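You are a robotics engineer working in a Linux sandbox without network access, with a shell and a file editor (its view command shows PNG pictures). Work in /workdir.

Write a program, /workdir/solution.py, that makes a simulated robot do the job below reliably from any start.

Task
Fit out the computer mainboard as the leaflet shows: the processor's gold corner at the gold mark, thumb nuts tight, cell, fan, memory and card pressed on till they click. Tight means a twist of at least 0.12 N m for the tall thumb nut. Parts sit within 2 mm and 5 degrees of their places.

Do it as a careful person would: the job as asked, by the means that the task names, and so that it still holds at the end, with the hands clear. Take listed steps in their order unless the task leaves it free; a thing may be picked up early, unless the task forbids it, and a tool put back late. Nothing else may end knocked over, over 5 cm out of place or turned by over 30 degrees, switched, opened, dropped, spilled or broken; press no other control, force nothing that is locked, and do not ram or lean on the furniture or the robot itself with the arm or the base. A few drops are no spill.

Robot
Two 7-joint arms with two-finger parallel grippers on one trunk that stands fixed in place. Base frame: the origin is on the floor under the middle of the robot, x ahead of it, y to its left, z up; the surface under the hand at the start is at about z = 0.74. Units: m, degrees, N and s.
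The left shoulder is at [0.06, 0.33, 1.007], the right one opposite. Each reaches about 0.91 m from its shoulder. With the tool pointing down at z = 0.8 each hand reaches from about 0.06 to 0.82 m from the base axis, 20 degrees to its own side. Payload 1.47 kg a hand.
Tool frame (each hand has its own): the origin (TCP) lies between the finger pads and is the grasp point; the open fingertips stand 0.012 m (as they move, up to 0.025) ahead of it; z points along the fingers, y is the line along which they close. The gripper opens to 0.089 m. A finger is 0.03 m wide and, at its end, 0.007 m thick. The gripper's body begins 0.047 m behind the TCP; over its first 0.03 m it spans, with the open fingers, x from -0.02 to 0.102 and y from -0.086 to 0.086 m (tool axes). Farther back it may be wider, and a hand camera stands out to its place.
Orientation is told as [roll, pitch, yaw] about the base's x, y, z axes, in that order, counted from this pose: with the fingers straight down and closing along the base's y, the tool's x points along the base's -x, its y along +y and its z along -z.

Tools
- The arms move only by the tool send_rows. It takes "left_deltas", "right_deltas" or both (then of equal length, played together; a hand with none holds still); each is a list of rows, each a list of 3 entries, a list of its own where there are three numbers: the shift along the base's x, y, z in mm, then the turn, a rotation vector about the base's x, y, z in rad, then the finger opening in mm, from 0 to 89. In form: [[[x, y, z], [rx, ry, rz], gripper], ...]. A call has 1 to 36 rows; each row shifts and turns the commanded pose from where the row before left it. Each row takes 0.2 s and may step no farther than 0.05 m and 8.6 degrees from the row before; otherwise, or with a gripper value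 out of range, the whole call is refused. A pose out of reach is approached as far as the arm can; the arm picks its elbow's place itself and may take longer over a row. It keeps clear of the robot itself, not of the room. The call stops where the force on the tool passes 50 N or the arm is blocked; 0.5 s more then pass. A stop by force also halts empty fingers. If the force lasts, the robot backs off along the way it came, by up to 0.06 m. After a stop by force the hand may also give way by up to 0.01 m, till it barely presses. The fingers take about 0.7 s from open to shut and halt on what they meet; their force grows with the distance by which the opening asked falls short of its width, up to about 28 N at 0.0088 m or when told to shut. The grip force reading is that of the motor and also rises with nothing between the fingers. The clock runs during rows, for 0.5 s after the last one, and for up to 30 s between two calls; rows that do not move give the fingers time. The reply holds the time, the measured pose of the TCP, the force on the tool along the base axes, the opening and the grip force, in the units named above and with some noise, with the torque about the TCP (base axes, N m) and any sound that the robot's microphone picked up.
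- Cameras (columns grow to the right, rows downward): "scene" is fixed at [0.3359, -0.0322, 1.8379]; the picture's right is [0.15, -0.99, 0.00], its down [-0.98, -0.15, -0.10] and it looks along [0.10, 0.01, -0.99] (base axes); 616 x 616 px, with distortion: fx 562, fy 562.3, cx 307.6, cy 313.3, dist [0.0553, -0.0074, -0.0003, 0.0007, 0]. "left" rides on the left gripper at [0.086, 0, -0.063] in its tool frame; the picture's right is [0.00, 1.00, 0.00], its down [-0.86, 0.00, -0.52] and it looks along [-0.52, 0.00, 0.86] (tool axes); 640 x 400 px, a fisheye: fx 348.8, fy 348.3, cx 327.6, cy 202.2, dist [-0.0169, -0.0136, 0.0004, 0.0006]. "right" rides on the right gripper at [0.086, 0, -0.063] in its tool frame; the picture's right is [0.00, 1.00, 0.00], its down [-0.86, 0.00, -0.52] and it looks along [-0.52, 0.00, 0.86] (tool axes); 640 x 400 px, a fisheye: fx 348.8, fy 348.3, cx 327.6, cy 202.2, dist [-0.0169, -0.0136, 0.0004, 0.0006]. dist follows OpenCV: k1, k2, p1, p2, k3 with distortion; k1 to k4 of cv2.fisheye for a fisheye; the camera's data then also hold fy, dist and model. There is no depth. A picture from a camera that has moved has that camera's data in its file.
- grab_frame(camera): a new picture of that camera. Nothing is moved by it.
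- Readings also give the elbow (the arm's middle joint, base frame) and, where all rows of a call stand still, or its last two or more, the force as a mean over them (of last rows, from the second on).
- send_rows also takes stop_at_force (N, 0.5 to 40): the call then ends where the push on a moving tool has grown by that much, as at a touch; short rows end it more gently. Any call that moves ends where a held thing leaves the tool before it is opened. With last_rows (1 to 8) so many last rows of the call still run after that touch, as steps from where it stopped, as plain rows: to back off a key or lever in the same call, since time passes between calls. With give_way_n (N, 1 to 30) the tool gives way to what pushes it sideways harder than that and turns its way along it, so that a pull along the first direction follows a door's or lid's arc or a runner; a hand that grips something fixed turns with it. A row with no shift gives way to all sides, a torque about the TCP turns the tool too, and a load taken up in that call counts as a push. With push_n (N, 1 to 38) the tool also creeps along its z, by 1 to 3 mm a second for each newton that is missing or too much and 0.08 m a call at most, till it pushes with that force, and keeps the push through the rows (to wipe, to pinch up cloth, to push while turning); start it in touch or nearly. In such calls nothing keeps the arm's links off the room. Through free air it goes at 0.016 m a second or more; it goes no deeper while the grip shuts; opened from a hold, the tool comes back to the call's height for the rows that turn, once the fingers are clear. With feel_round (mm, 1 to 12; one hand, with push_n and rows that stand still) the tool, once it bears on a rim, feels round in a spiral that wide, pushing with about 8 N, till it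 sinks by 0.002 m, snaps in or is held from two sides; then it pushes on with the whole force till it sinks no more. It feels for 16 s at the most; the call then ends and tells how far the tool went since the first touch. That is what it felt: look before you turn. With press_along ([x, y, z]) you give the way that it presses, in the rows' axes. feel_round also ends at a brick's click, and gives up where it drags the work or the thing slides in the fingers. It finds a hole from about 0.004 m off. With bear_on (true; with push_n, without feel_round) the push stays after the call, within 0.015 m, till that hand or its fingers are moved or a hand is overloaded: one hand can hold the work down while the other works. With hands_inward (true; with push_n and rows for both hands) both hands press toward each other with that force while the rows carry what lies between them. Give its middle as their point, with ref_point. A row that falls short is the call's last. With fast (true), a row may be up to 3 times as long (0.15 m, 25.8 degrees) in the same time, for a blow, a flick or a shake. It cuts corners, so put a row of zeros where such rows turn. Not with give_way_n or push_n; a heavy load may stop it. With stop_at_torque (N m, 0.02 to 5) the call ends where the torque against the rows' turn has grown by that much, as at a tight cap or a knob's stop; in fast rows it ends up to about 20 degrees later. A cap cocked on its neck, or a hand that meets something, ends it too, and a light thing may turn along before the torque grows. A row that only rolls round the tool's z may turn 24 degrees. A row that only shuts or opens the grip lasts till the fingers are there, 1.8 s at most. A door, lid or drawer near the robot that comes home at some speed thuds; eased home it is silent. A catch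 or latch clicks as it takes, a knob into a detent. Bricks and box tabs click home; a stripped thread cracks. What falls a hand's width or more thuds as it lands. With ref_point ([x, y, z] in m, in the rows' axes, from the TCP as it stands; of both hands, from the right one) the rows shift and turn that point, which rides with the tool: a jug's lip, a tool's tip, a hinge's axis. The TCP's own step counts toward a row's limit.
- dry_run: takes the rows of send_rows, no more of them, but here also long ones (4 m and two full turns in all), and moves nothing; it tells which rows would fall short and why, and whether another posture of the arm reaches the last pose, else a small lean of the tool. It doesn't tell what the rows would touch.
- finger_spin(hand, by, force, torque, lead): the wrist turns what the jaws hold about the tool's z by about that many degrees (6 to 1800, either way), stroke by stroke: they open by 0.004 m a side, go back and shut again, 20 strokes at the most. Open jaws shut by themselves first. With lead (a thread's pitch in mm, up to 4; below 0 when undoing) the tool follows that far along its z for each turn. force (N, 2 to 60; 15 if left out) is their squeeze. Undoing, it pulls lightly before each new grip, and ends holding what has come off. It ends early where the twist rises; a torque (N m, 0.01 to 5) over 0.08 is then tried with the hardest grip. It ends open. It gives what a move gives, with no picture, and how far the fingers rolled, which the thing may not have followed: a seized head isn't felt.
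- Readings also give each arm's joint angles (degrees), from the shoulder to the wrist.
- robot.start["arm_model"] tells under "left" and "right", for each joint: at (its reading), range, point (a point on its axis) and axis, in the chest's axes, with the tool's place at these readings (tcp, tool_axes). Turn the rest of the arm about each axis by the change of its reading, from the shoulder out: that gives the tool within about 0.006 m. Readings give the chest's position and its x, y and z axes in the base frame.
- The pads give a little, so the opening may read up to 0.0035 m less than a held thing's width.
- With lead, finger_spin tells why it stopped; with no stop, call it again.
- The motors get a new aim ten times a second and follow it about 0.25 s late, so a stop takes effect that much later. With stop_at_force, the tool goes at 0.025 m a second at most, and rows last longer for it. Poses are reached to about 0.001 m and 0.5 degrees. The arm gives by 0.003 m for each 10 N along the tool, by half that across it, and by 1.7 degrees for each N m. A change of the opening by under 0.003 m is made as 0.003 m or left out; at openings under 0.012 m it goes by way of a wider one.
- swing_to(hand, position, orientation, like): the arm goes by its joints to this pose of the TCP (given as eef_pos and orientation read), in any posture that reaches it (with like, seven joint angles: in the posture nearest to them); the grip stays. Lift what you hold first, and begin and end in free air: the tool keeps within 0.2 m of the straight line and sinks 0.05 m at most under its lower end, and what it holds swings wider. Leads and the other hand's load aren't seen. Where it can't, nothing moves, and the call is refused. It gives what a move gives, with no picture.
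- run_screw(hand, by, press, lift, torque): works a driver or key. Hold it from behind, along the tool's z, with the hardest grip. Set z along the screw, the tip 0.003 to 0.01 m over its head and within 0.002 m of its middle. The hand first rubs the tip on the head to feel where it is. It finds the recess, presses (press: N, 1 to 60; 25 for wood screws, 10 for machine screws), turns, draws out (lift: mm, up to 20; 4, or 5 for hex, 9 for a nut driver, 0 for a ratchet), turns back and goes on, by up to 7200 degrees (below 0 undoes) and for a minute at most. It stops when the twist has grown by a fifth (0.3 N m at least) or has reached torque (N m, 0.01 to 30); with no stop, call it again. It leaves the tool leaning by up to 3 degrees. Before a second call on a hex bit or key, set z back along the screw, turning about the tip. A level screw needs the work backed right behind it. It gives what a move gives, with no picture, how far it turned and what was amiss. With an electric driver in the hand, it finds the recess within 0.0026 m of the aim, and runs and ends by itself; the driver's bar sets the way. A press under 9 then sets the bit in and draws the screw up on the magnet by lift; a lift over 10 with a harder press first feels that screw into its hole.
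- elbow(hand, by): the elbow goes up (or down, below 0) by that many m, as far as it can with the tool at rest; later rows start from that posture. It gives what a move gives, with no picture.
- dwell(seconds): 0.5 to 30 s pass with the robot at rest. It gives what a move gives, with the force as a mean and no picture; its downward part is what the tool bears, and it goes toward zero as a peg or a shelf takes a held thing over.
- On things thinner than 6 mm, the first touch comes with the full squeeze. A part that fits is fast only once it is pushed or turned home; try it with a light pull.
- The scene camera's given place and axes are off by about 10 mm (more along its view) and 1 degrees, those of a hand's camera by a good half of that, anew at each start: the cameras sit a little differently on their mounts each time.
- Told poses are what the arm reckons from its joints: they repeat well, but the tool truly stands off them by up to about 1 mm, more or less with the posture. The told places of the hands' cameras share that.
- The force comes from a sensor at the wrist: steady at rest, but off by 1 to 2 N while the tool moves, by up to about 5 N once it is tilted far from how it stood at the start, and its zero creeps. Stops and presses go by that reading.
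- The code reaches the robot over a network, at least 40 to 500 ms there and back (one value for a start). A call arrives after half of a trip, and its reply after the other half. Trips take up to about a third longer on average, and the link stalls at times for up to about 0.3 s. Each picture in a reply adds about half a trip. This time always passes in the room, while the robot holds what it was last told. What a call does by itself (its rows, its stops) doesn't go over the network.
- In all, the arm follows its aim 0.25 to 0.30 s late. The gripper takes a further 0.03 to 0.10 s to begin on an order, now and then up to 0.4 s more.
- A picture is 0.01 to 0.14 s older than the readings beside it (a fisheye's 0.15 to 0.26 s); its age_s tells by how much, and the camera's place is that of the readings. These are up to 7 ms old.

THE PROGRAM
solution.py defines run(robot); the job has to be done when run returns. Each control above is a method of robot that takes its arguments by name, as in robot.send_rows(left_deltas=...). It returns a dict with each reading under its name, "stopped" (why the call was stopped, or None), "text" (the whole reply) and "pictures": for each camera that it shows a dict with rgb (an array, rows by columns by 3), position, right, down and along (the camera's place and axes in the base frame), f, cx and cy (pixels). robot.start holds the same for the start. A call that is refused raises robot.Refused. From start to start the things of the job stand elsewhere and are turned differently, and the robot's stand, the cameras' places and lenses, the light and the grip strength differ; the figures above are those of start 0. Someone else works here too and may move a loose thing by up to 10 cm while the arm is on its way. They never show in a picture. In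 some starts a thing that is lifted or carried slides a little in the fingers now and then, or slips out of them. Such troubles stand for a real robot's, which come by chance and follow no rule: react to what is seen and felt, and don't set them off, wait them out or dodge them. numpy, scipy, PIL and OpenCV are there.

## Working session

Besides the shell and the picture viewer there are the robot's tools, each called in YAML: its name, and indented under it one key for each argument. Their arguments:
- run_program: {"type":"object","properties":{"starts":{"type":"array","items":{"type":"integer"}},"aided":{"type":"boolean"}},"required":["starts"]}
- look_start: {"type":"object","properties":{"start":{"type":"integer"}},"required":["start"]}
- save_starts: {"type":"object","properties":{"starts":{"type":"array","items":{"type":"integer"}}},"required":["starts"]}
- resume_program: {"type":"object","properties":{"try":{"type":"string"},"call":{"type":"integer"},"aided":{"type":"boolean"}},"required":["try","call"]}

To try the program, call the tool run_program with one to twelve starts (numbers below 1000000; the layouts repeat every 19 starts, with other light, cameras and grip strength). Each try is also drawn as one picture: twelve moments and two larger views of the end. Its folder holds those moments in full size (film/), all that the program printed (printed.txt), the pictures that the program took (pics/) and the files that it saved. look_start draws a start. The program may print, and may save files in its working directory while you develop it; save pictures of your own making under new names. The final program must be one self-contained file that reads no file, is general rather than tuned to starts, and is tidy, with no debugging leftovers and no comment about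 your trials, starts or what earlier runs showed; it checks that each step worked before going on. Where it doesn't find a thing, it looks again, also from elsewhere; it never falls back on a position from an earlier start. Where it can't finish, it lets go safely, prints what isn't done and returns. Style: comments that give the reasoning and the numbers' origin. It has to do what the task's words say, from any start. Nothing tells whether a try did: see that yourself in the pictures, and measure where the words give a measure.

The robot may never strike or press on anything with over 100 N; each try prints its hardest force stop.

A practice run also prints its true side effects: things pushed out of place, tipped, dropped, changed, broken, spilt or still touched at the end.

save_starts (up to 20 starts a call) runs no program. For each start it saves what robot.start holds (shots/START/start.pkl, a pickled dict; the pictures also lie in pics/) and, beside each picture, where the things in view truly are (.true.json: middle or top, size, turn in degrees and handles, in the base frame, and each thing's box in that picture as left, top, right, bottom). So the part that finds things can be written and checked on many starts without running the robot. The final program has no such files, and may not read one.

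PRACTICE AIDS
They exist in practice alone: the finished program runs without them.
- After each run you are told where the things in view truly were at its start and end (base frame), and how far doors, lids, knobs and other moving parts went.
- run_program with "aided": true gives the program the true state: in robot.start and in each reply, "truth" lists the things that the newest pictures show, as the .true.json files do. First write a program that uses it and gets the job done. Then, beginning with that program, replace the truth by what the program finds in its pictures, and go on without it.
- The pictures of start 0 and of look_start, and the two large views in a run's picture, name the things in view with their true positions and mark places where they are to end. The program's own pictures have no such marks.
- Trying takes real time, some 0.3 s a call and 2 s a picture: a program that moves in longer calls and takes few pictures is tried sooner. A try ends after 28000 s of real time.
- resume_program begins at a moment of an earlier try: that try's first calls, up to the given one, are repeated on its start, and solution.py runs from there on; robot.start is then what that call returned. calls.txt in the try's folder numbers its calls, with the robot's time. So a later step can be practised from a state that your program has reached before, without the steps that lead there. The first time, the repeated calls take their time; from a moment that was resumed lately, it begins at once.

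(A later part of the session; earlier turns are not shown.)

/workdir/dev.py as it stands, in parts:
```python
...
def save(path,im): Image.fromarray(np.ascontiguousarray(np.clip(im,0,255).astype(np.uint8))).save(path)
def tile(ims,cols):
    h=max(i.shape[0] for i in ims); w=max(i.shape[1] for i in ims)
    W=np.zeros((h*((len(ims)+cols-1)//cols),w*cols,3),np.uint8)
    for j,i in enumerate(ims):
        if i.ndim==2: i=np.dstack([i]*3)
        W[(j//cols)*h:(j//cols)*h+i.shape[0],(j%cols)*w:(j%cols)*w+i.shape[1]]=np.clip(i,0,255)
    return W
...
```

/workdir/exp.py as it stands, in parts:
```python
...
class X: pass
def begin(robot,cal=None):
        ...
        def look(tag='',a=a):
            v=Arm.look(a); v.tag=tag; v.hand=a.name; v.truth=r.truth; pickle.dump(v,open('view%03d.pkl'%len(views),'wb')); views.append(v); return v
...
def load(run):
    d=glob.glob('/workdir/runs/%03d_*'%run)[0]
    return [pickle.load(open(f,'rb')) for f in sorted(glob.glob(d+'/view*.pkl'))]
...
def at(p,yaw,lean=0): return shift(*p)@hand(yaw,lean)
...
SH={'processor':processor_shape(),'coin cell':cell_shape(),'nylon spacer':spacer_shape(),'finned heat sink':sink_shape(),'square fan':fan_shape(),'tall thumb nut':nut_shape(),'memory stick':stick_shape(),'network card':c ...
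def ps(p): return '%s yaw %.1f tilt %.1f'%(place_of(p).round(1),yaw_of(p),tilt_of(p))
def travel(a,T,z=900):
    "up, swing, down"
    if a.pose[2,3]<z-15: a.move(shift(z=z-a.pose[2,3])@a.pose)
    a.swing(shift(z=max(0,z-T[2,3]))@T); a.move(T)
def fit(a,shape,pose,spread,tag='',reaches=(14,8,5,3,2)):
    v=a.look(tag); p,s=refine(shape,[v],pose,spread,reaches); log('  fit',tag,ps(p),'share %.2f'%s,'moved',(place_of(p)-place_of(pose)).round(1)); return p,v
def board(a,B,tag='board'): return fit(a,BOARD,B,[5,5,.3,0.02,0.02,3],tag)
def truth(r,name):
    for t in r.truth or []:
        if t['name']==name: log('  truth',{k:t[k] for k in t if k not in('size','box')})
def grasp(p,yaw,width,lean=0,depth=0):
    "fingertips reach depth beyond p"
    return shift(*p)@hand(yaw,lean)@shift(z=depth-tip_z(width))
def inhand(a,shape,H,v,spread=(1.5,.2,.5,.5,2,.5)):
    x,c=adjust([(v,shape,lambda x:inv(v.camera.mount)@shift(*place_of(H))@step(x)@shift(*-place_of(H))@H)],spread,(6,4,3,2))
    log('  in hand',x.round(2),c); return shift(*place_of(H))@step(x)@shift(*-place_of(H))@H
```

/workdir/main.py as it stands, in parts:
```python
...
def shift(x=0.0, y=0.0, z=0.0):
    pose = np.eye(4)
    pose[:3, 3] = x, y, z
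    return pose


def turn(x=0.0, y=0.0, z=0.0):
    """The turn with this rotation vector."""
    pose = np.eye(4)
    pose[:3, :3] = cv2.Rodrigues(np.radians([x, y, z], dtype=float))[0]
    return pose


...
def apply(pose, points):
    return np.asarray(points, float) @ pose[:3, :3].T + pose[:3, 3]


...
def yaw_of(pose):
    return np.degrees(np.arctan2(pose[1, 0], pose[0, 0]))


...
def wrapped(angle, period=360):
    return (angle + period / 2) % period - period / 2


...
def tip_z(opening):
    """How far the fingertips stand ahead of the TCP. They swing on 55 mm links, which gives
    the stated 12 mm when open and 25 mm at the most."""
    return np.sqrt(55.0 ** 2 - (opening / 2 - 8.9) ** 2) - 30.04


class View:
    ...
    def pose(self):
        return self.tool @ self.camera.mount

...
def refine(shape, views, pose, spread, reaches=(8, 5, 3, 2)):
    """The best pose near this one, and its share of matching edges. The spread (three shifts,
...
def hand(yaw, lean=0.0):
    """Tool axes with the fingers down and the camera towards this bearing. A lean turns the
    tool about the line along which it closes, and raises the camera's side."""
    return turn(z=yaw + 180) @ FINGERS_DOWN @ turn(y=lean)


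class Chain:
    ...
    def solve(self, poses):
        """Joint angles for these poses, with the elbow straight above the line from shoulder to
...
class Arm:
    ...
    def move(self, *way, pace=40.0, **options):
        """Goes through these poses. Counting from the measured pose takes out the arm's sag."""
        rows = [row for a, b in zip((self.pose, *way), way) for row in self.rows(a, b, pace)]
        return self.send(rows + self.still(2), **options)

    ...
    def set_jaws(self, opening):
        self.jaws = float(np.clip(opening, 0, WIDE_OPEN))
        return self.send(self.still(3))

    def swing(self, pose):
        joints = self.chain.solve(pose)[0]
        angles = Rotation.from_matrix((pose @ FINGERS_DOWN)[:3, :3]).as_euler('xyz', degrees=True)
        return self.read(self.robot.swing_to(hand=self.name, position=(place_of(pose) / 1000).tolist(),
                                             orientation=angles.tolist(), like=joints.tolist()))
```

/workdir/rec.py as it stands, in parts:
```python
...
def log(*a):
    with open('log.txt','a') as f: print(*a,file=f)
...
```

```bash
cd /workdir && ./lg 8 | sed -e 's/ T \[[^]]*\]//' | grep -v swing | head -62; tail -n 5 runs/008_start0/calls.txt | cut -c1-150; cat > t9.py <<'E'
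from exp import *
V=load(8); print([v.tag for v in V])
save('v/a.png',tile([cv2.resize(v.raw[100:400,140:500],None,fx=1.1,fy=1.1) for v in V],4))
E
python t9.py
```

```text
#1 L 3 [ -0.1  -0.  -37. ] g0.0  -> [584.9,77.3,788.8] [-0.1,0.2,-179.9] F [-0.3,-0.1,0.1] o0.0 22.1  
#2 L 12 [0 0 0] g0.0 {'push_n': 5} -> [585.3,77.1,786.2] [-0.1,0.2,-179.9] F [-2.4,0.8,5.3] o0.0 22.2  
  top 5.164867572708886
#3 L 12 [0 0 0] g0.0 {'push_n': 18} -> [585.5,77.1,785.8] [-0.1,0.2,-180.0] F [-8.6,3.2,17.2] o0.0 22.0  
  top 4.7648675727089085
#4 L 12 [0 0 0] g0.0 {'push_n': 22} -> [585.9,76.7,784.8] [-0.1,0.2,-179.9] F [-10.4,4.5,21.9] o0.0 21.9 ['heard: snap'] 
  top 3.7648675727089085
#5 L 12 [0 0 0] g0.0 {'push_n': 26} -> [586.3,76.3,784.7] [-0.1,0.3,-179.9] F [-12.4,5.7,26.8] o0.0 22.0  
  top 3.664867572708772
#6 L 12 [0 0 0] g0.0 {'push_n': 30} -> [586.6,75.9,784.8] [0.0,0.3,-179.9] F [-14.2,5.8,31.1] o0.0 22.2  
  top 3.7648675727089085
#7 L 3 [ 0.  0. 40.] g0.0  -> [585.4,77.5,805.7] [-0.1,0.2,-179.9] F [-0.2,-0.1,0.0] o0.0 23.1  
  fit board [629.4  20.9 756.7] yaw -88.2 tilt 0.0 share 0.86 moved [ 0.2  0.2 -0.1]
  truth {'name': 'coin cell','centre': [0.586,0.078,0.759],'yaw': -88.0,'tilt': 0,'foot_top_z': [0.758,0.761]}
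#9 L 5 [ 0.   0.  94.3] g34.0  -> [584.5,78.1,899.8] [-0.1,0.1,-179.9] F [0.0,-0.1,0.1] o33.9 0.1  
#11 L 5 [ -0.3   1.1 -97.2] g34.0  -> [559.5,204.2,802.7] [0.0,-0.1,179.7] F [-0.2,-0.3,0.0] o33.9 0.0  
  fit cpu [560.4 203.3 751.5] yaw -89.8 tilt 0.0 share 0.78 moved [0.4 0.3 0.1]
#13 L 3 [  0.9  -0.9 -20.6] 1deg g34.0  -> [560.9,203.4,782.1] [0.0,-0.1,-179.8] F [-0.3,-0.2,-0.1] o33.9 0.1  
#14 L 15 [-0.5 -0.1 -6. ] g34.0 {'F': 2} -> [560.8,203.4,776.6] [-0.1,0.4,-179.8] F [-0.3,-0.1,0.8] o33.9 0.1 ['stopped in row 14 (left hand): FORCE'] 
  tips 0.839724265404584
#15 L 3 [0 0 0] g25.0  -> [560.7,203.5,777.1] [-0.1,0.4,-179.8] F [0.2,-0.3,0.1] o30.0 16.7  
#16 L 4 [ 0.  0. 60.] g25.0  -> [561.2,203.6,836.7] [-0.1,0.4,-179.8] F [-0.2,0.0,-0.4] o30.0 16.6  
#17 L 9 [  99.8 -163.8  -39.2] 2deg g25.0  -> [661.0,39.2,797.3] [0.1,0.4,-178.4] F [-0.2,0.0,0.0] o30.0 16.7  
  fit board [629.5  20.8 756.7] yaw -88.2 tilt 0.0 share 0.68 moved [ 0.1 -0.  -0.1]
  in hand [ 0.28  0.03 -0.01  0.02 -0.05 -0.03] [[84.  56.6]]
#19 L 3 [-0.2  0.6 -6.9] g25.0  -> [660.7,40.4,791.3] [0.1,0.4,-178.4] F [-0.3,-0.2,-0.2] o30.0 16.3  
#21 L 17 [ 0.1 -0.6 -7.4] g25.0 {'F': 3} -> [660.8,40.2,787.2] [-0.4,0.3,-177.9] F [-0.1,0.3,0.8] o30.0 16.4 ['stopped in row 12 (left hand): FORCE'] 
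  cpu at [-18.5  31.9   4.9] yaw 0.3 tilt 0.4
#23 L 3 [0 0 0] g36.0  -> [660.8,40.2,787.1] [-0.4,0.4,-177.9] F [-0.2,0.0,0.1] o36.3 0.1  
#24 L 3 [ 0.  0. 40.] g36.0  -> [660.6,39.8,827.5] [-0.4,0.4,-177.9] F [-0.4,0.2,0.2] o36.3 0.1  
  fit board [629.2  20.9 756.8] yaw -88.2 tilt 0.0 share 0.61 moved [-0.3  0.1  0.2]
  cpu is [-18.1  31.8   3.4] yaw 0.0 tilt 0.2 0.7110461124517733
  truth {'name': 'processor','centre': [0.661,0.04,0.762],'yaw': -88.0,'tilt': 0,'foot_top_z': [0.759,0.764]}
#26 L 3 [ 0.   0.  32.5] g24.0  -> [660.7,40.2,859.7] [-0.4,0.4,-177.9] F [-0.4,-0.2,0.0] o24.3 0.0  
#28 L 4 [  0.7   1.7 -60.8] g24.0  -> [718.9,229.3,799.1] [-0.1,0.0,179.9] F [-0.3,-0.1,0.0] o24.3 0.1  
  fit spacer [717.8 227.2 744.4] yaw 0.0 tilt 0.0 share 0.98 moved [-0.2 -0.8  0. ]
#30 L 3 [ -1.1  -2.1 -24.8] g24.0  -> [717.8,227.4,774.8] [0.2,0.0,180.0] F [-0.2,-0.2,0.0] o24.3 0.1  
#31 L 3 [0 0 0] g6.0  -> [717.7,227.5,774.7] [0.2,0.0,180.0] F [-0.3,0.0,-0.2] o11.1 17.1  
#32 L 4 [ 0.  0. 70.] g6.0  -> [717.8,227.6,845.1] [0.2,0.0,180.0] F [-0.4,-0.1,0.0] o11.1 16.9  
#33 L 9 [ -18.6 -223.9  -26. ] 2deg g6.0  -> [698.6,3.7,818.3] [0.2,-0.1,-178.1] F [0.2,-0.1,0.0] o11.1 16.7  
  fit board [629.1  20.9 756.9] yaw -88.2 tilt 0.0 share 0.71 moved [-0.1 -0.   0. ]
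  in hand [-1.62  0.03 -0.22  0.    0.    0.  ] [[32.   30.26]]
#35 L 3 [ 2.1  0.  -3.4] g6.0  -> [701.3,3.7,814.8] [0.2,-0.1,-178.1] F [-0.2,0.1,0.0] o11.1 16.5  
  spacer at [19.6 70.  27.9] yaw 90.1 tilt 0.1 [19.5 69.5]
#36 L 10 [-0.6  0.  -7.9] g6.0 {'F': 5} -> [700.4,3.6,806.8] [0.2,-0.1,-178.1] F [-0.3,-0.3,0.0] o11.1 17.0  
  spacer at [19.6 69.1 19.9] yaw 90.1 tilt 0.1
#37 L 8 [  0.3   0.1 -15.9] g6.0 {'F': 5} -> [700.4,3.5,791.0] [0.1,0.2,-178.1] F [-3.1,0.5,1.1] o11.1 16.8  
  spacer at [19.7 69.2  4.1] yaw 90.1 tilt 0.2
#38 L 3 [0 0 0] g18.0  -> [700.9,3.6,791.1] [0.1,0.2,-178.4] F [-0.2,0.2,-0.1] o17.7 0.0  
#39 L 4 [ 0.  0. 45.] g18.0  -> [700.6,4.3,836.2] [0.1,0.2,-178.4] F [-0.1,0.4,-0.1] o17.7 0.0  
  fit board [629.3  20.9 757. ] yaw -88.2 tilt 0.0 share 0.75 moved [ 0.2 -0.   0.1]
#41 L 3 [ 0.   0.  23.8] g24.0  -> [700.5,3.8,860.1] [0.1,0.3,-178.4] F [-0.2,-0.1,-0.1] o23.7 0.0  
#43 L 4 [  0.3   0.1 -60.9] g24.0  -> [618.2,328.0,799.4] [0.0,-0.1,179.9] F [-0.4,0.0,0.3] o23.7 0.0  
  fit spacer [617.7 328.  744.4] yaw 0.0 tilt 0.0 share 0.93 moved [-0.3 -0.   0. ]
#45 L 3 [ -0.5  -0.  -25.1] g24.0  -> [617.8,327.6,774.2] [0.0,0.1,-179.6] F [-0.4,0.0,0.2] o23.7 0.1  
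#46 L 3 [0 0 0] g6.0  -> [617.8,327.9,774.3] [-0.1,0.1,-179.6] F [-0.4,0.1,0.2] o12.0 16.5  
#47 L 4 [ 0.  0. 70.] g6.0  -> [617.7,327.8,844.2] [-0.1,0.1,-179.6] F [-0.4,0.2,0.1] o12.0 16.6  
#48 L 10 [  79.4 -249.3  -25.3] 2deg g6.0  -> [696.5,79.1,818.9] [-0.2,0.2,-177.9] F [-0.2,0.0,-0.4] o12.0 16.8  
  fit board [629.1  21.1 757. ] yaw -88.2 tilt 0.0 share 0.49 moved [-0.3  0.2  0. ]
  in hand [-0.54  0.03 -0.08  0.    0.    0.  ] [[32.   25.01]]
#50 L 3 [ 0.9 -0.4 -4.1] g6.0  -> [697.5,78.3,814.9] [-0.2,0.2,-177.9] F [-0.4,-0.1,0.1] o12.0 16.7  
  spacer at [-55.2  69.6  28. ] yaw 89.9 tilt 0.1 [-55.5  69.5]
163 293.8 s send_rows
164 296.4 s send_rows
165 298.1 s send_rows
166 299.8 s send_rows
167 300.3 s grab_frame
['board', 'cpu', 'board', 'over', 'set', 'board', 'spacer', 'board', 'board', 'spacer', 'board', 'board', 'spacer', 'board', 'board', 'spacer', 'board', 'board']
```

View /workdir/v/a.png

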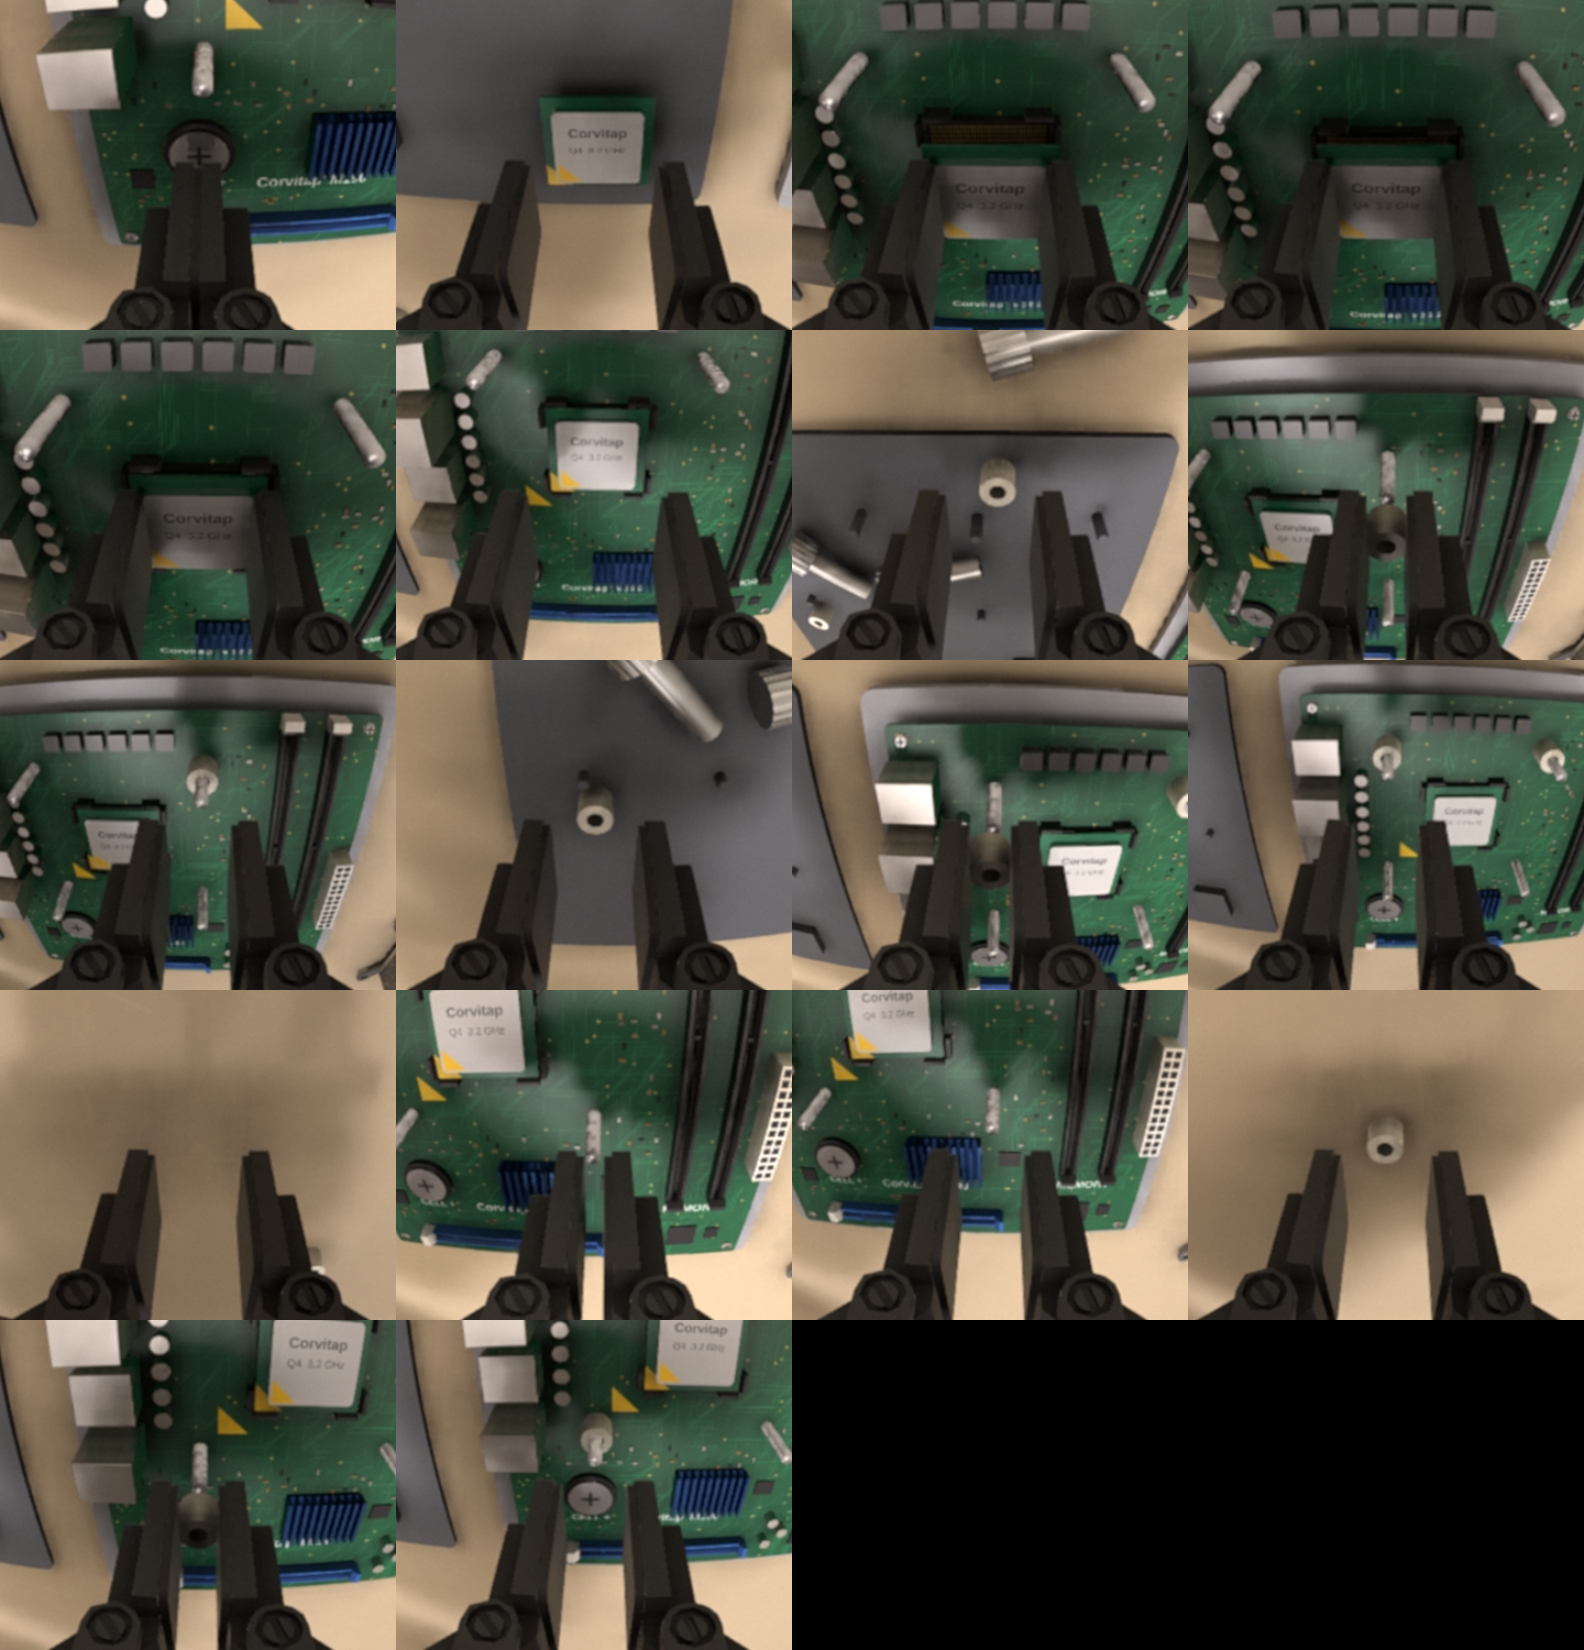

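```bash
cd /workdir && cat >> exp.py <<'E'
def find_nut(v,c):
    best=max((refine(SH['tall thumb nut'],[v],shift(*c)@turn(z=d)@turn(y=83.6)@shift(z=-22.5),[4,4,1,3,3,15],(14,8,5,3,2))[::-1] for d in range(0,360,20)),key=lambda a:a[0])
    log('  nut',ps(best[1]),'share %.2f'%best[0]); return best[1]
def nut_dir(N): return np.degrees(np.arctan2(N[1,2],N[0,2]))
E
cat > solution.py <<'E'
import sys; sys.path.insert(0,'/workdir')
from exp import *
def run(robot):
    r,L,R,V=begin(robot,'/workdir/cal0.pkl')
    B=shift(629.2,20.9,756.8)@turn(z=-88.2)
    S=SH['nylon spacer']
    for p,stud in zip(([311,301,740.4],),STUDS[2:]):
        P=shift(*p); L.jaws=24; G=grasp(apply(P,[0,0,5]),0,12); travel(L,shift(z=25)@G,880)
        P,v=fit(L,S,P,[3,3,.3,0,0,0],'spacer'); G=grasp(apply(P,[0,0,5]),0,12)
        L.move(G); L.set_jaws(6); H=inv(L.pose)@P; H[1,3]=0
        L.move(shift(z=90)@L.pose); goal=shift(*stud,0)@turn(z=90)
        L.move(shift(z=60)@B@goal@inv(H),shift(z=32)@B@goal@inv(H))
        B,v=board(L,B); H=inhand(L,S,H,v,(1.5,.2,.5,0,0,0))
        T=B@goal@inv(H); L.move(shift(z=28)@T); L.move(shift(z=4)@T,pace=2,stop_at_force=5); log('  spacer at',ps(inv(B)@L.pose@H))
        L.set_jaws(18); L.move(shift(z=90)@L.pose)
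    # nut pick first, so that the left arm is out of the way
    L.jaws=26; travel(L,at([700,417,800],90))
    N=find_nut(L.look('nut'),[711,417,747]); 
    S=SH['finned heat sink']; R.jaws=70
    P=shift(524,-182,740.6)@turn(z=176); travel(R,grasp(apply(P,[0,0,60]),86,54))
    R.look(); t=[t for t in r.truth if t['name']=='finned heat sink'][0]; P=shift(t['centre'][0]*1000,t['centre'][1]*1000,740.6)@turn(z=t['yaw'])
    R.move(grasp(apply(P,[0,0,50]),yaw_of(P)-90,54))
    P,v=fit(R,S,P,[3,3,.3,0,0,3],'sink'); G=grasp(apply(P,[0,0,16]),yaw_of(P)-90,54)
    R.move(G); R.set_jaws(40); H=inv(R.pose)@P; H[1,3]=0
    R.move(shift(z=70)@R.pose); goal=shift(*SOCKET,7.4)@turn(z=180)
    travel(R,shift(z=20)@B@goal@inv(H),860)
    B,v=board(R,B); H=inhand(R,S,H,v)
    T=B@goal@inv(H); R.move(shift(z=16)@T); log('  sink at',ps(inv(B)@R.pose@H)); R.look('over'); R.move(shift(z=-1)@T,pace=1,stop_at_force=8); log('  sink at',ps(inv(B)@R.pose@H))
    R.set_jaws(66); R.move(shift(z=50)@R.pose); B,v=board(R,B); p,s=refine(S,[v],B@goal,[1,1,1,1,1,2]); log('  sink is',ps(inv(B)@p),s); truth(r,'finned heat sink')
    R.jaws=30; travel(R,at([450,-200,950],0))
    # nut
    S=SH['tall thumb nut']; N=find_nut(L.look('nut'),[711,417,747])
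    d=nut_dir(N); cam=d if abs(wrapped(d-90))<90 else d+180
    G=grasp(apply(N,[0,0,10]),cam,10,depth=3.8); L.move(shift(z=20)@G); L.move(G,stop_at_force=4); L.set_jaws(0); H=inv(L.pose)@N
    L.move(shift(z=60)@L.pose); v=L.look('held'); H=inhand(L,S,H,v,(1.5,1,.5,.5,2,1))
    log('head side',H[0,2])
    giver=shift(450,20,900)@(hand(90,-45) if H[0,2]<0 else hand(-90,45))
    travel(L,giver,900); N=L.pose@H
    T=N@shift(z=33+tip_z(18))@FINGERS_DOWN; opts=[T@turn(z=a) for a in range(0,360,5)]; T=max(opts,key=lambda t:t[0,0]); log(R.chain.solve(T))
    R.swing(T@shift(z=-70)); R.move(T@shift(z=-22)); N2,v=fit(R,S,N,[2,2,2,1,1,1],'hand-over',(8,5,3,2)); L.look('giver')
    T=shift(*(apply(N2,[0,0,39])-apply(N,[0,0,39])))@T; R.move(T,stop_at_force=5); R.set_jaws(8); L.set_jaws(24); H=inv(R.pose)@N2
    L.move(L.pose@shift(z=-40)); v=R.look('taken'); H=inhand(R,S,H,v,(1.5,1,.5,1,2,0)); log(ps(H))
    L.swing(at([450,300,950],0))
    goal=shift(*STUDS[2],13.7); T=shift(*apply(B@goal,[0,0,0]))@turn(z=30); 
    Hn=H@turn(z=-yaw_of(hand(0)@H)); T=T@inv(Hn)
    travel(R,shift(z=22)@T,900); B,v=board(R,B); Hn=inhand(R,S,Hn,v,(1.5,1,.5,1,2,0))
    T=shift(*apply(B@goal,[0,0,0]))@turn(z=30)@inv(Hn); R.move(shift(z=15)@T); log('  nut at',ps(inv(B)@R.pose@Hn),STUDS[2]); R.move(shift(z=-1)@T,pace=.7,stop_at_force=4); log('  nut at',ps(inv(B)@R.pose@Hn))
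    R.look('set'); truth(r,'tall thumb nut')
E
python -c "import solution"
```

```text
(no output)
```

resume_program:
  try: "008_start0"
  call: 166
  aided: true

```text
start 0: the program ran to its end; ended at 416 s after 62 calls; force stops 0; side effects: mb nut0 is still touched; picture: runs/009_start0/film.png
truly, at the start (base frame, m): computer mainboard middle [0.629, 0.021, 0.761], turned -88.0 degrees; processor middle [0.56, 0.205, 0.753], turned -90.0 degrees; finned heat sink middle [0.524, -0.182, 0.759], turned 176.0 degrees; nylon spacer middle [0.718, 0.228, 0.75], turned -31.0 degrees; nylon spacer middle [0.618, 0.328, 0.75], turned 126.0 degrees; nylon spacer middle [0.388, 0.355, 0.746], turned 30.0 degrees; nylon spacer middle [0.423, 0.043, 0.746], turned 33.0 degrees; coin cell middle [0.56, 0.29, 0.753], turned -90.0 degrees; tall thumb nut middle [0.711, 0.417, 0.747], turned -5.0 degrees; tall thumb nut middle [0.666, 0.306, 0.752], turned -138.0 degrees; tall thumb nut middle [0.664, 0.257, 0.752], turned -75.0 degrees; tall thumb nut middle [0.77, 0.211, 0.747], turned -8.0 degrees; square fan middle [0.394, -0.282, 0.747], turned 132.0 degrees; memory stick middle [0.679, -0.189, 0.761], turned -83.0 degrees; memory stick middle [0.684, -0.231, 0.761], turned -83.0 degrees; network card middle [0.636, -0.314, 0.752], turned -105.0 degrees
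truly, at the end (base frame, m): computer mainboard middle [0.629, 0.021, 0.761], turned -88.0 degrees; finned heat sink middle [0.661, 0.04, 0.783], turned 92.0 degrees; nylon spacer middle [0.7, 0.004, 0.762], turned -25.0 degrees; nylon spacer middle [0.697, 0.079, 0.762], turned 106.0 degrees; nylon spacer middle [0.624, 0.001, 0.762], turned 22.0 degrees; nylon spacer middle [0.622, 0.076, 0.762], turned 30.0 degrees; coin cell middle [0.586, 0.078, 0.759], turned -88.0 degrees; tall thumb nut middle [0.625, 0.001, 0.798], turned 138.0 degrees; tall thumb nut middle [0.664, 0.308, 0.751], turned 157.0 degrees; tall thumb nut middle [0.666, 0.257, 0.751], turned -10.0 degrees; tall thumb nut middle [0.77, 0.211, 0.747], turned -8.0 degrees; memory stick middle [0.679, -0.189, 0.761], turned -83.0 degrees; memory stick middle [0.684, -0.231, 0.761], turned -83.0 degrees; network card middle [0.636, -0.314, 0.752], turned -105.0 degrees; mainboard leaflet middle [0.895, 0.027, 0.873], turned -90.0 degrees; peg rest middle [0.628, 0.26, 0.748], turned -90.0 degrees
```

```bash
cd /workdir && NOQ='s/xx//' ./lg 9 13 | sed -e 's/ T \[[^]]*\]//' | grep -v '^#.*truth' | cut -c1-190; tail -n 2 runs/009_start0/calls.txt | cut -c1-150; cat > t9.py <<'E'
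from exp import *
import sys
V=load(int(sys.argv[1])); print([v.tag for v in V]); a=int(sys.argv[2]) if len(sys.argv)>2 else 0;  b=int(sys.argv[3]) if len(sys.argv)>3 else 999
save('v/a.png',tile([cv2.resize(v.raw,None,fx=.8,fy=.8) for v in V[a:b]],3))
E
python t9.py 9 2
```

```text
  spacer at [19.8 -5.6  3.6] yaw 89.9 tilt 0.4
#12 L 3 [0 0 0] g18.0  -> [624.7,0.8,790.3] [-0.5,-0.6,-178.1] F [-0.2,0.1,0.3] o17.7 0.0 q [23,49,10,76,-9,58,37]  
#13 L 5 [ 0.  0. 90.] g18.0  -> [624.2,1.5,880.4] [-0.5,-0.6,-178.1] F [-0.3,0.1,-0.1] o17.7 0.1 q [23,42,11,71,-8,68,36]  
#14 L 3 [ 0.   0.  19.6] g26.0  -> [624.8,1.3,900.1] [-0.4,-0.4,-178.0] F [-0.2,0.2,-0.1] o25.5 0.1 q [23,41,11,69,-8,70,36]  
#15 L swing   -> [700.0,415.4,899.5] [-0.2,-0.1,-90.2] F [-0.3,-0.1,0.3] o25.5 0.0 q [-8,39,0,73,0,68,82]  
#16 L 5 [  0.    1.6 -99.5] g26.0  -> [700.0,418.5,800.5] [0.0,-0.1,-89.7] F [-0.4,0.1,-0.1] o25.5 0.0 q [-8,45,0,80,1,56,82]  
  nut [717.9 395.2 744.5] yaw 107.7 tilt 83.4 share 0.52
#18 R swing   -> [524.1,-182.0,900.3] [-0.1,-0.1,-93.9] F [0.2,0.1,-0.6] o39.6 0.0 q [12,8,6,119,-1,53,-68]  
#19 R 4 [ -0.1   0.  -77.8] g70.0  -> [523.3,-181.8,821.9] [0.1,0.0,-94.0] F [0.3,0.4,-0.2] o69.6 0.0 q [16,15,1,124,-1,41,-68]  
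#21 R 3 [ 0.7 -0.2 -9.4] g70.0  -> [524.1,-182.6,812.7] [0.1,0.0,-94.0] F [0.3,-0.2,-0.5] o69.6 0.1 q [16,16,1,124,-1,40,-68]  
  fit sink [ 523.6 -182.1  740.5] yaw 176.1 tilt 0.0 share 0.79 moved [-0.4 -0.1 -0.1]
#23 R 3 [ -0.5   0.5 -34.3] g70.0  -> [523.8,-181.6,778.1] [0.1,0.0,-94.0] F [0.6,0.2,-0.1] o69.6 0.0 q [16,21,1,125,-1,35,-68]  
#24 R 3 [0 0 0] g40.0  -> [523.9,-181.5,778.3] [0.0,-0.1,-94.0] F [0.8,0.1,0.2] o56.1 28.2 q [16,21,1,125,-1,35,-68]  
#25 R 4 [ 0.  0. 70.] g40.0  -> [523.7,-182.0,848.2] [0.1,0.0,-94.0] F [0.3,0.4,-2.7] o56.1 27.8 q [16,12,2,123,-1,45,-68]  
#26 R swing   -> [661.7,40.1,860.1] [0.2,-0.1,-178.2] F [0.4,0.2,-2.7] o56.1 27.7 q [32,60,-2,43,2,77,29]  
#27 R 3 [ -0.3  -0.1 -38.3] g40.0  -> [661.1,39.9,822.3] [-0.4,-0.1,-178.6] F [0.3,0.1,-2.5] o56.1 27.5 q [32,60,-2,49,2,71,29]  
  fit board [628.8  21.1 757.2] yaw -88.1 tilt 0.0 share 0.30 moved [-0.5  0.1  0.6]
  in hand [ 0.38  0.05 -0.06  0.03  0.34  0.05] [[134.    96.12]]
#29 R 3 [-0.4  0.4 -4. ] 1deg g40.0  -> [660.2,40.3,817.5] [0.2,-0.6,-178.1] F [0.3,0.2,-2.5] o56.1 28.1 q [32,62,-2,47,2,72,29]  
  sink at [-18.   31.4  22.6] yaw -179.9 tilt 0.2
#31 R 19 [  0.5  -0.  -16.2] g40.0 {'F': 8} -> [660.6,40.5,802.2] [0.0,-0.2,-178.1] F [1.1,0.4,0.3] o56.1 27.9 q [33,62,-2,49,2,69,29]  
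  sink at [-18.3  32.1   7.3] yaw -179.9 tilt 0.2
#32 R 3 [0 0 0] g66.0  -> [660.4,40.4,801.4] [0.0,-0.2,-178.1] F [0.1,0.0,-0.6] o65.7 0.0 q [33,62,-2,50,2,69,29]  
#33 R 4 [ 0.  0. 50.] g66.0  -> [660.7,39.9,850.9] [-0.1,-0.2,-178.1] F [0.3,0.0,-0.7] o65.7 0.1 q [32,60,-2,45,2,75,29]  
  fit board [629.3  20.9 757.1] yaw -88.1 tilt 0.0 share 0.54 moved [ 0.4 -0.2 -0. ]
  sink is [-18.2  31.6   7.6] yaw -179.9 tilt 0.3 0.8021875469136115
  truth {'name': 'finned heat sink','centre': [0.661,0.04,0.783],'yaw': 92.0,'tilt': 0,'foot_top_z': [0.764,0.803]}
#35 R 4 [ 0.   0.  49.1] g30.0  -> [660.8,40.5,899.7] [0.0,-0.2,-178.1] F [0.4,0.2,-0.6] o29.7 0.1 q [32,61,-2,34,2,85,29]  
#36 R swing   -> [449.9,-200.1,949.8] [-0.2,0.1,-180.0] F [0.6,0.0,-0.9] o29.7 0.0 q [21,-10,-2,131,0,59,19]  
#37 R 3 [0.1 0.1 0.2] g30.0  -> [450.4,-200.1,950.0] [0.3,-0.3,-180.0] F [0.1,0.1,-0.6] o29.7 0.0 q [21,-10,-2,130,-1,60,19]  
  nut [717.7 395.3 744.5] yaw 107.4 tilt 83.3 share 0.55
#39 L 5 [ 14.8 -13.7 -13.8] 17deg g26.0  -> [714.7,404.9,786.3] [0.1,0.3,-72.7] F [-0.3,0.2,0.2] o25.5 0.0 q [-4,49,-4,75,3,56,99]  
#40 L 3 [  0.1  -0.1 -19.6] g26.0 {'F': 4} -> [714.8,404.4,767.1] [0.0,-0.2,-72.2] F [-0.1,0.0,0.0] o25.5 0.0 q [-4,51,-4,75,4,54,99]  
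#41 L 3 [0 0 0] g0.0  -> [714.7,404.4,767.1] [0.0,-0.2,-72.2] F [-0.3,0.1,0.2] o9.6 27.8 q [-4,51,-4,75,4,54,99]  
#42 L 4 [ 0.  0. 60.] g0.0  -> [714.7,404.5,827.4] [0.0,-0.2,-72.2] F [-0.3,0.2,-0.1] o9.6 28.1 q [-4,46,-4,74,4,61,99]  
  in hand [ 0.26  0.02 -0.03 -0.    0.07 -0.01] [[31.   18.96]]
head side 0.9925049357079512
#44 L 4 [ 0.   0.  72.6] g0.0  -> [714.8,404.3,899.7] [0.0,-0.2,-72.2] F [-0.4,0.0,-0.3] o9.6 28.2 q [-3,42,-5,68,4,70,99]  
#45 L swing   -> [450.0,20.6,899.6] [0.3,45.0,90.6] F [-0.9,-0.1,0.1] o9.6 28.1 q [17,3,9,134,68,42,-116]  
#46 L 3 [ 0.  -0.6  0.4] g0.0  -> [450.1,19.1,900.6] [-0.4,44.9,89.3] F [-0.7,0.2,0.1] o9.6 28.0 q [17,3,9,134,68,42,-116]  
[[ 27.97  -1.03   0.   133.44  54.94  41.1  -12.4 ]]
#47 R swing   -> [447.9,-69.5,979.0] [-37.8,0.5,179.4] F [0.4,-0.3,-0.3] o29.7 0.0 q [21,-10,0,133,47,51,-8]  
#48 R 4 [  1.   29.9 -38. ] g30.0  -> [449.0,-39.7,940.5] [-38.4,0.5,179.2] F [0.3,-0.1,-0.3] o29.7 0.0 q [24,-4,2,134,53,44,-11]  
  fit hand-over [450.2   9.3 878. ] yaw -90.3 tilt 37.8 share 0.57 moved [ 0.2 -0.4 -0.1]
#51 R 3 [  0.4  13.4 -16.8] g30.0 {'F': 5} -> [449.6,-26.4,924.1] [-37.9,0.5,179.2] F [0.2,-0.4,-0.4] o29.7 0.0 q [25,-1,3,133,55,41,-12]  
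#52 R 3 [0 0 0] g8.0  -> [449.6,-26.4,924.2] [-38.0,0.5,179.2] F [0.2,-0.5,0.0] o17.7 26.4 q [25,-1,3,133,55,41,-12]  
#53 L 3 [0 0 0] g24.0  -> [450.2,19.1,900.5] [-0.4,45.0,89.3] F [-0.8,0.0,0.6] o24.0 0.2 q [17,3,9,134,68,43,-117]  
#54 L 4 [ 0.1 28.3 28.3] g24.0  -> [449.8,47.6,928.9] [-0.4,45.0,89.2] F [-0.7,0.1,0.3] o24.0 0.1 q [15,-2,7,135,63,48,-114]  
  in hand [-0.31 -0.89 -0.04  0.5   0.35  0.  ] [[46. 42.]]
[-0.6 -0.6 58.4] yaw 89.9 tilt 179.6
#56 L swing   -> [449.7,300.5,950.4] [0.2,0.2,179.9] F [-0.3,-0.3,0.0] o24.0 0.1 q [2,-14,2,135,1,59,3]  
#57 R swing   -> [625.4,1.5,899.8] [0.2,-0.3,-150.0] F [-0.3,0.4,-1.2] o17.7 26.4 q [31,41,0,69,0,70,0]  
#58 R 4 [ -0.1  -0.  -48.6] g8.0  -> [624.8,1.7,851.0] [0.6,-0.3,-150.1] F [0.1,0.0,-0.8] o17.7 25.9 q [31,44,0,73,0,64,1]  
  fit board [629.1  21.  756.8] yaw -88.2 tilt 0.0 share 0.58 moved [-0.2  0.1 -0.3]
  in hand [ 0.06  0.08 -0.02  0.23 -0.08  0.  ] [[47.   37.02]]
#60 R 3 [ 0.1  0.1 -7.1] g8.0  -> [625.0,2.0,844.2] [0.6,-0.3,-150.1] F [0.1,0.2,-0.9] o17.7 26.9 q [31,44,0,74,0,63,1]  
  nut at [19.4 -5.4 29. ] yaw 118.1 tilt 0.1 [19.5 -5.5]
#61 R 26 [ -0.1  -0.2 -16.3] g8.0 {'F': 4} -> [624.7,1.9,833.9] [0.6,-0.3,-150.1] F [-0.5,0.0,-0.6] o17.7 26.0 q [31,45,0,74,0,62,1] ['stopped in row 16 (right hand): FORCE'] 
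  nut at [19.5 -5.7 18.7] yaw 118.1 tilt 0.1
  truth {'name': 'tall thumb nut','centre': [0.625,0.001,0.798],'yaw': 138.0,'tilt': 0,'foot_top_z': [0.775,0.82]}
  truth {'name': 'tall thumb nut','centre': [0.664,0.308,0.751],'yaw': 157.0,'tilt': 83,'foot_top_z': [0.738,0.765]}
  truth {'name': 'tall thumb nut','centre': [0.666,0.257,0.751],'yaw': -10.0,'tilt': 83,'foot_top_z': [0.738,0.765]}
  truth {'name': 'tall thumb nut','centre': [0.77,0.211,0.747],'yaw': -8.0,'tilt': 83,'foot_top_z': [0.734,0.761]}
227 415.0 s send_rows
228 415.4 s grab_frame
['spacer', 'board', 'nut', '', 'sink', 'board', 'over', 'board', 'nut', 'held', 'hand-over', 'giver', 'taken', 'board', 'set']
```

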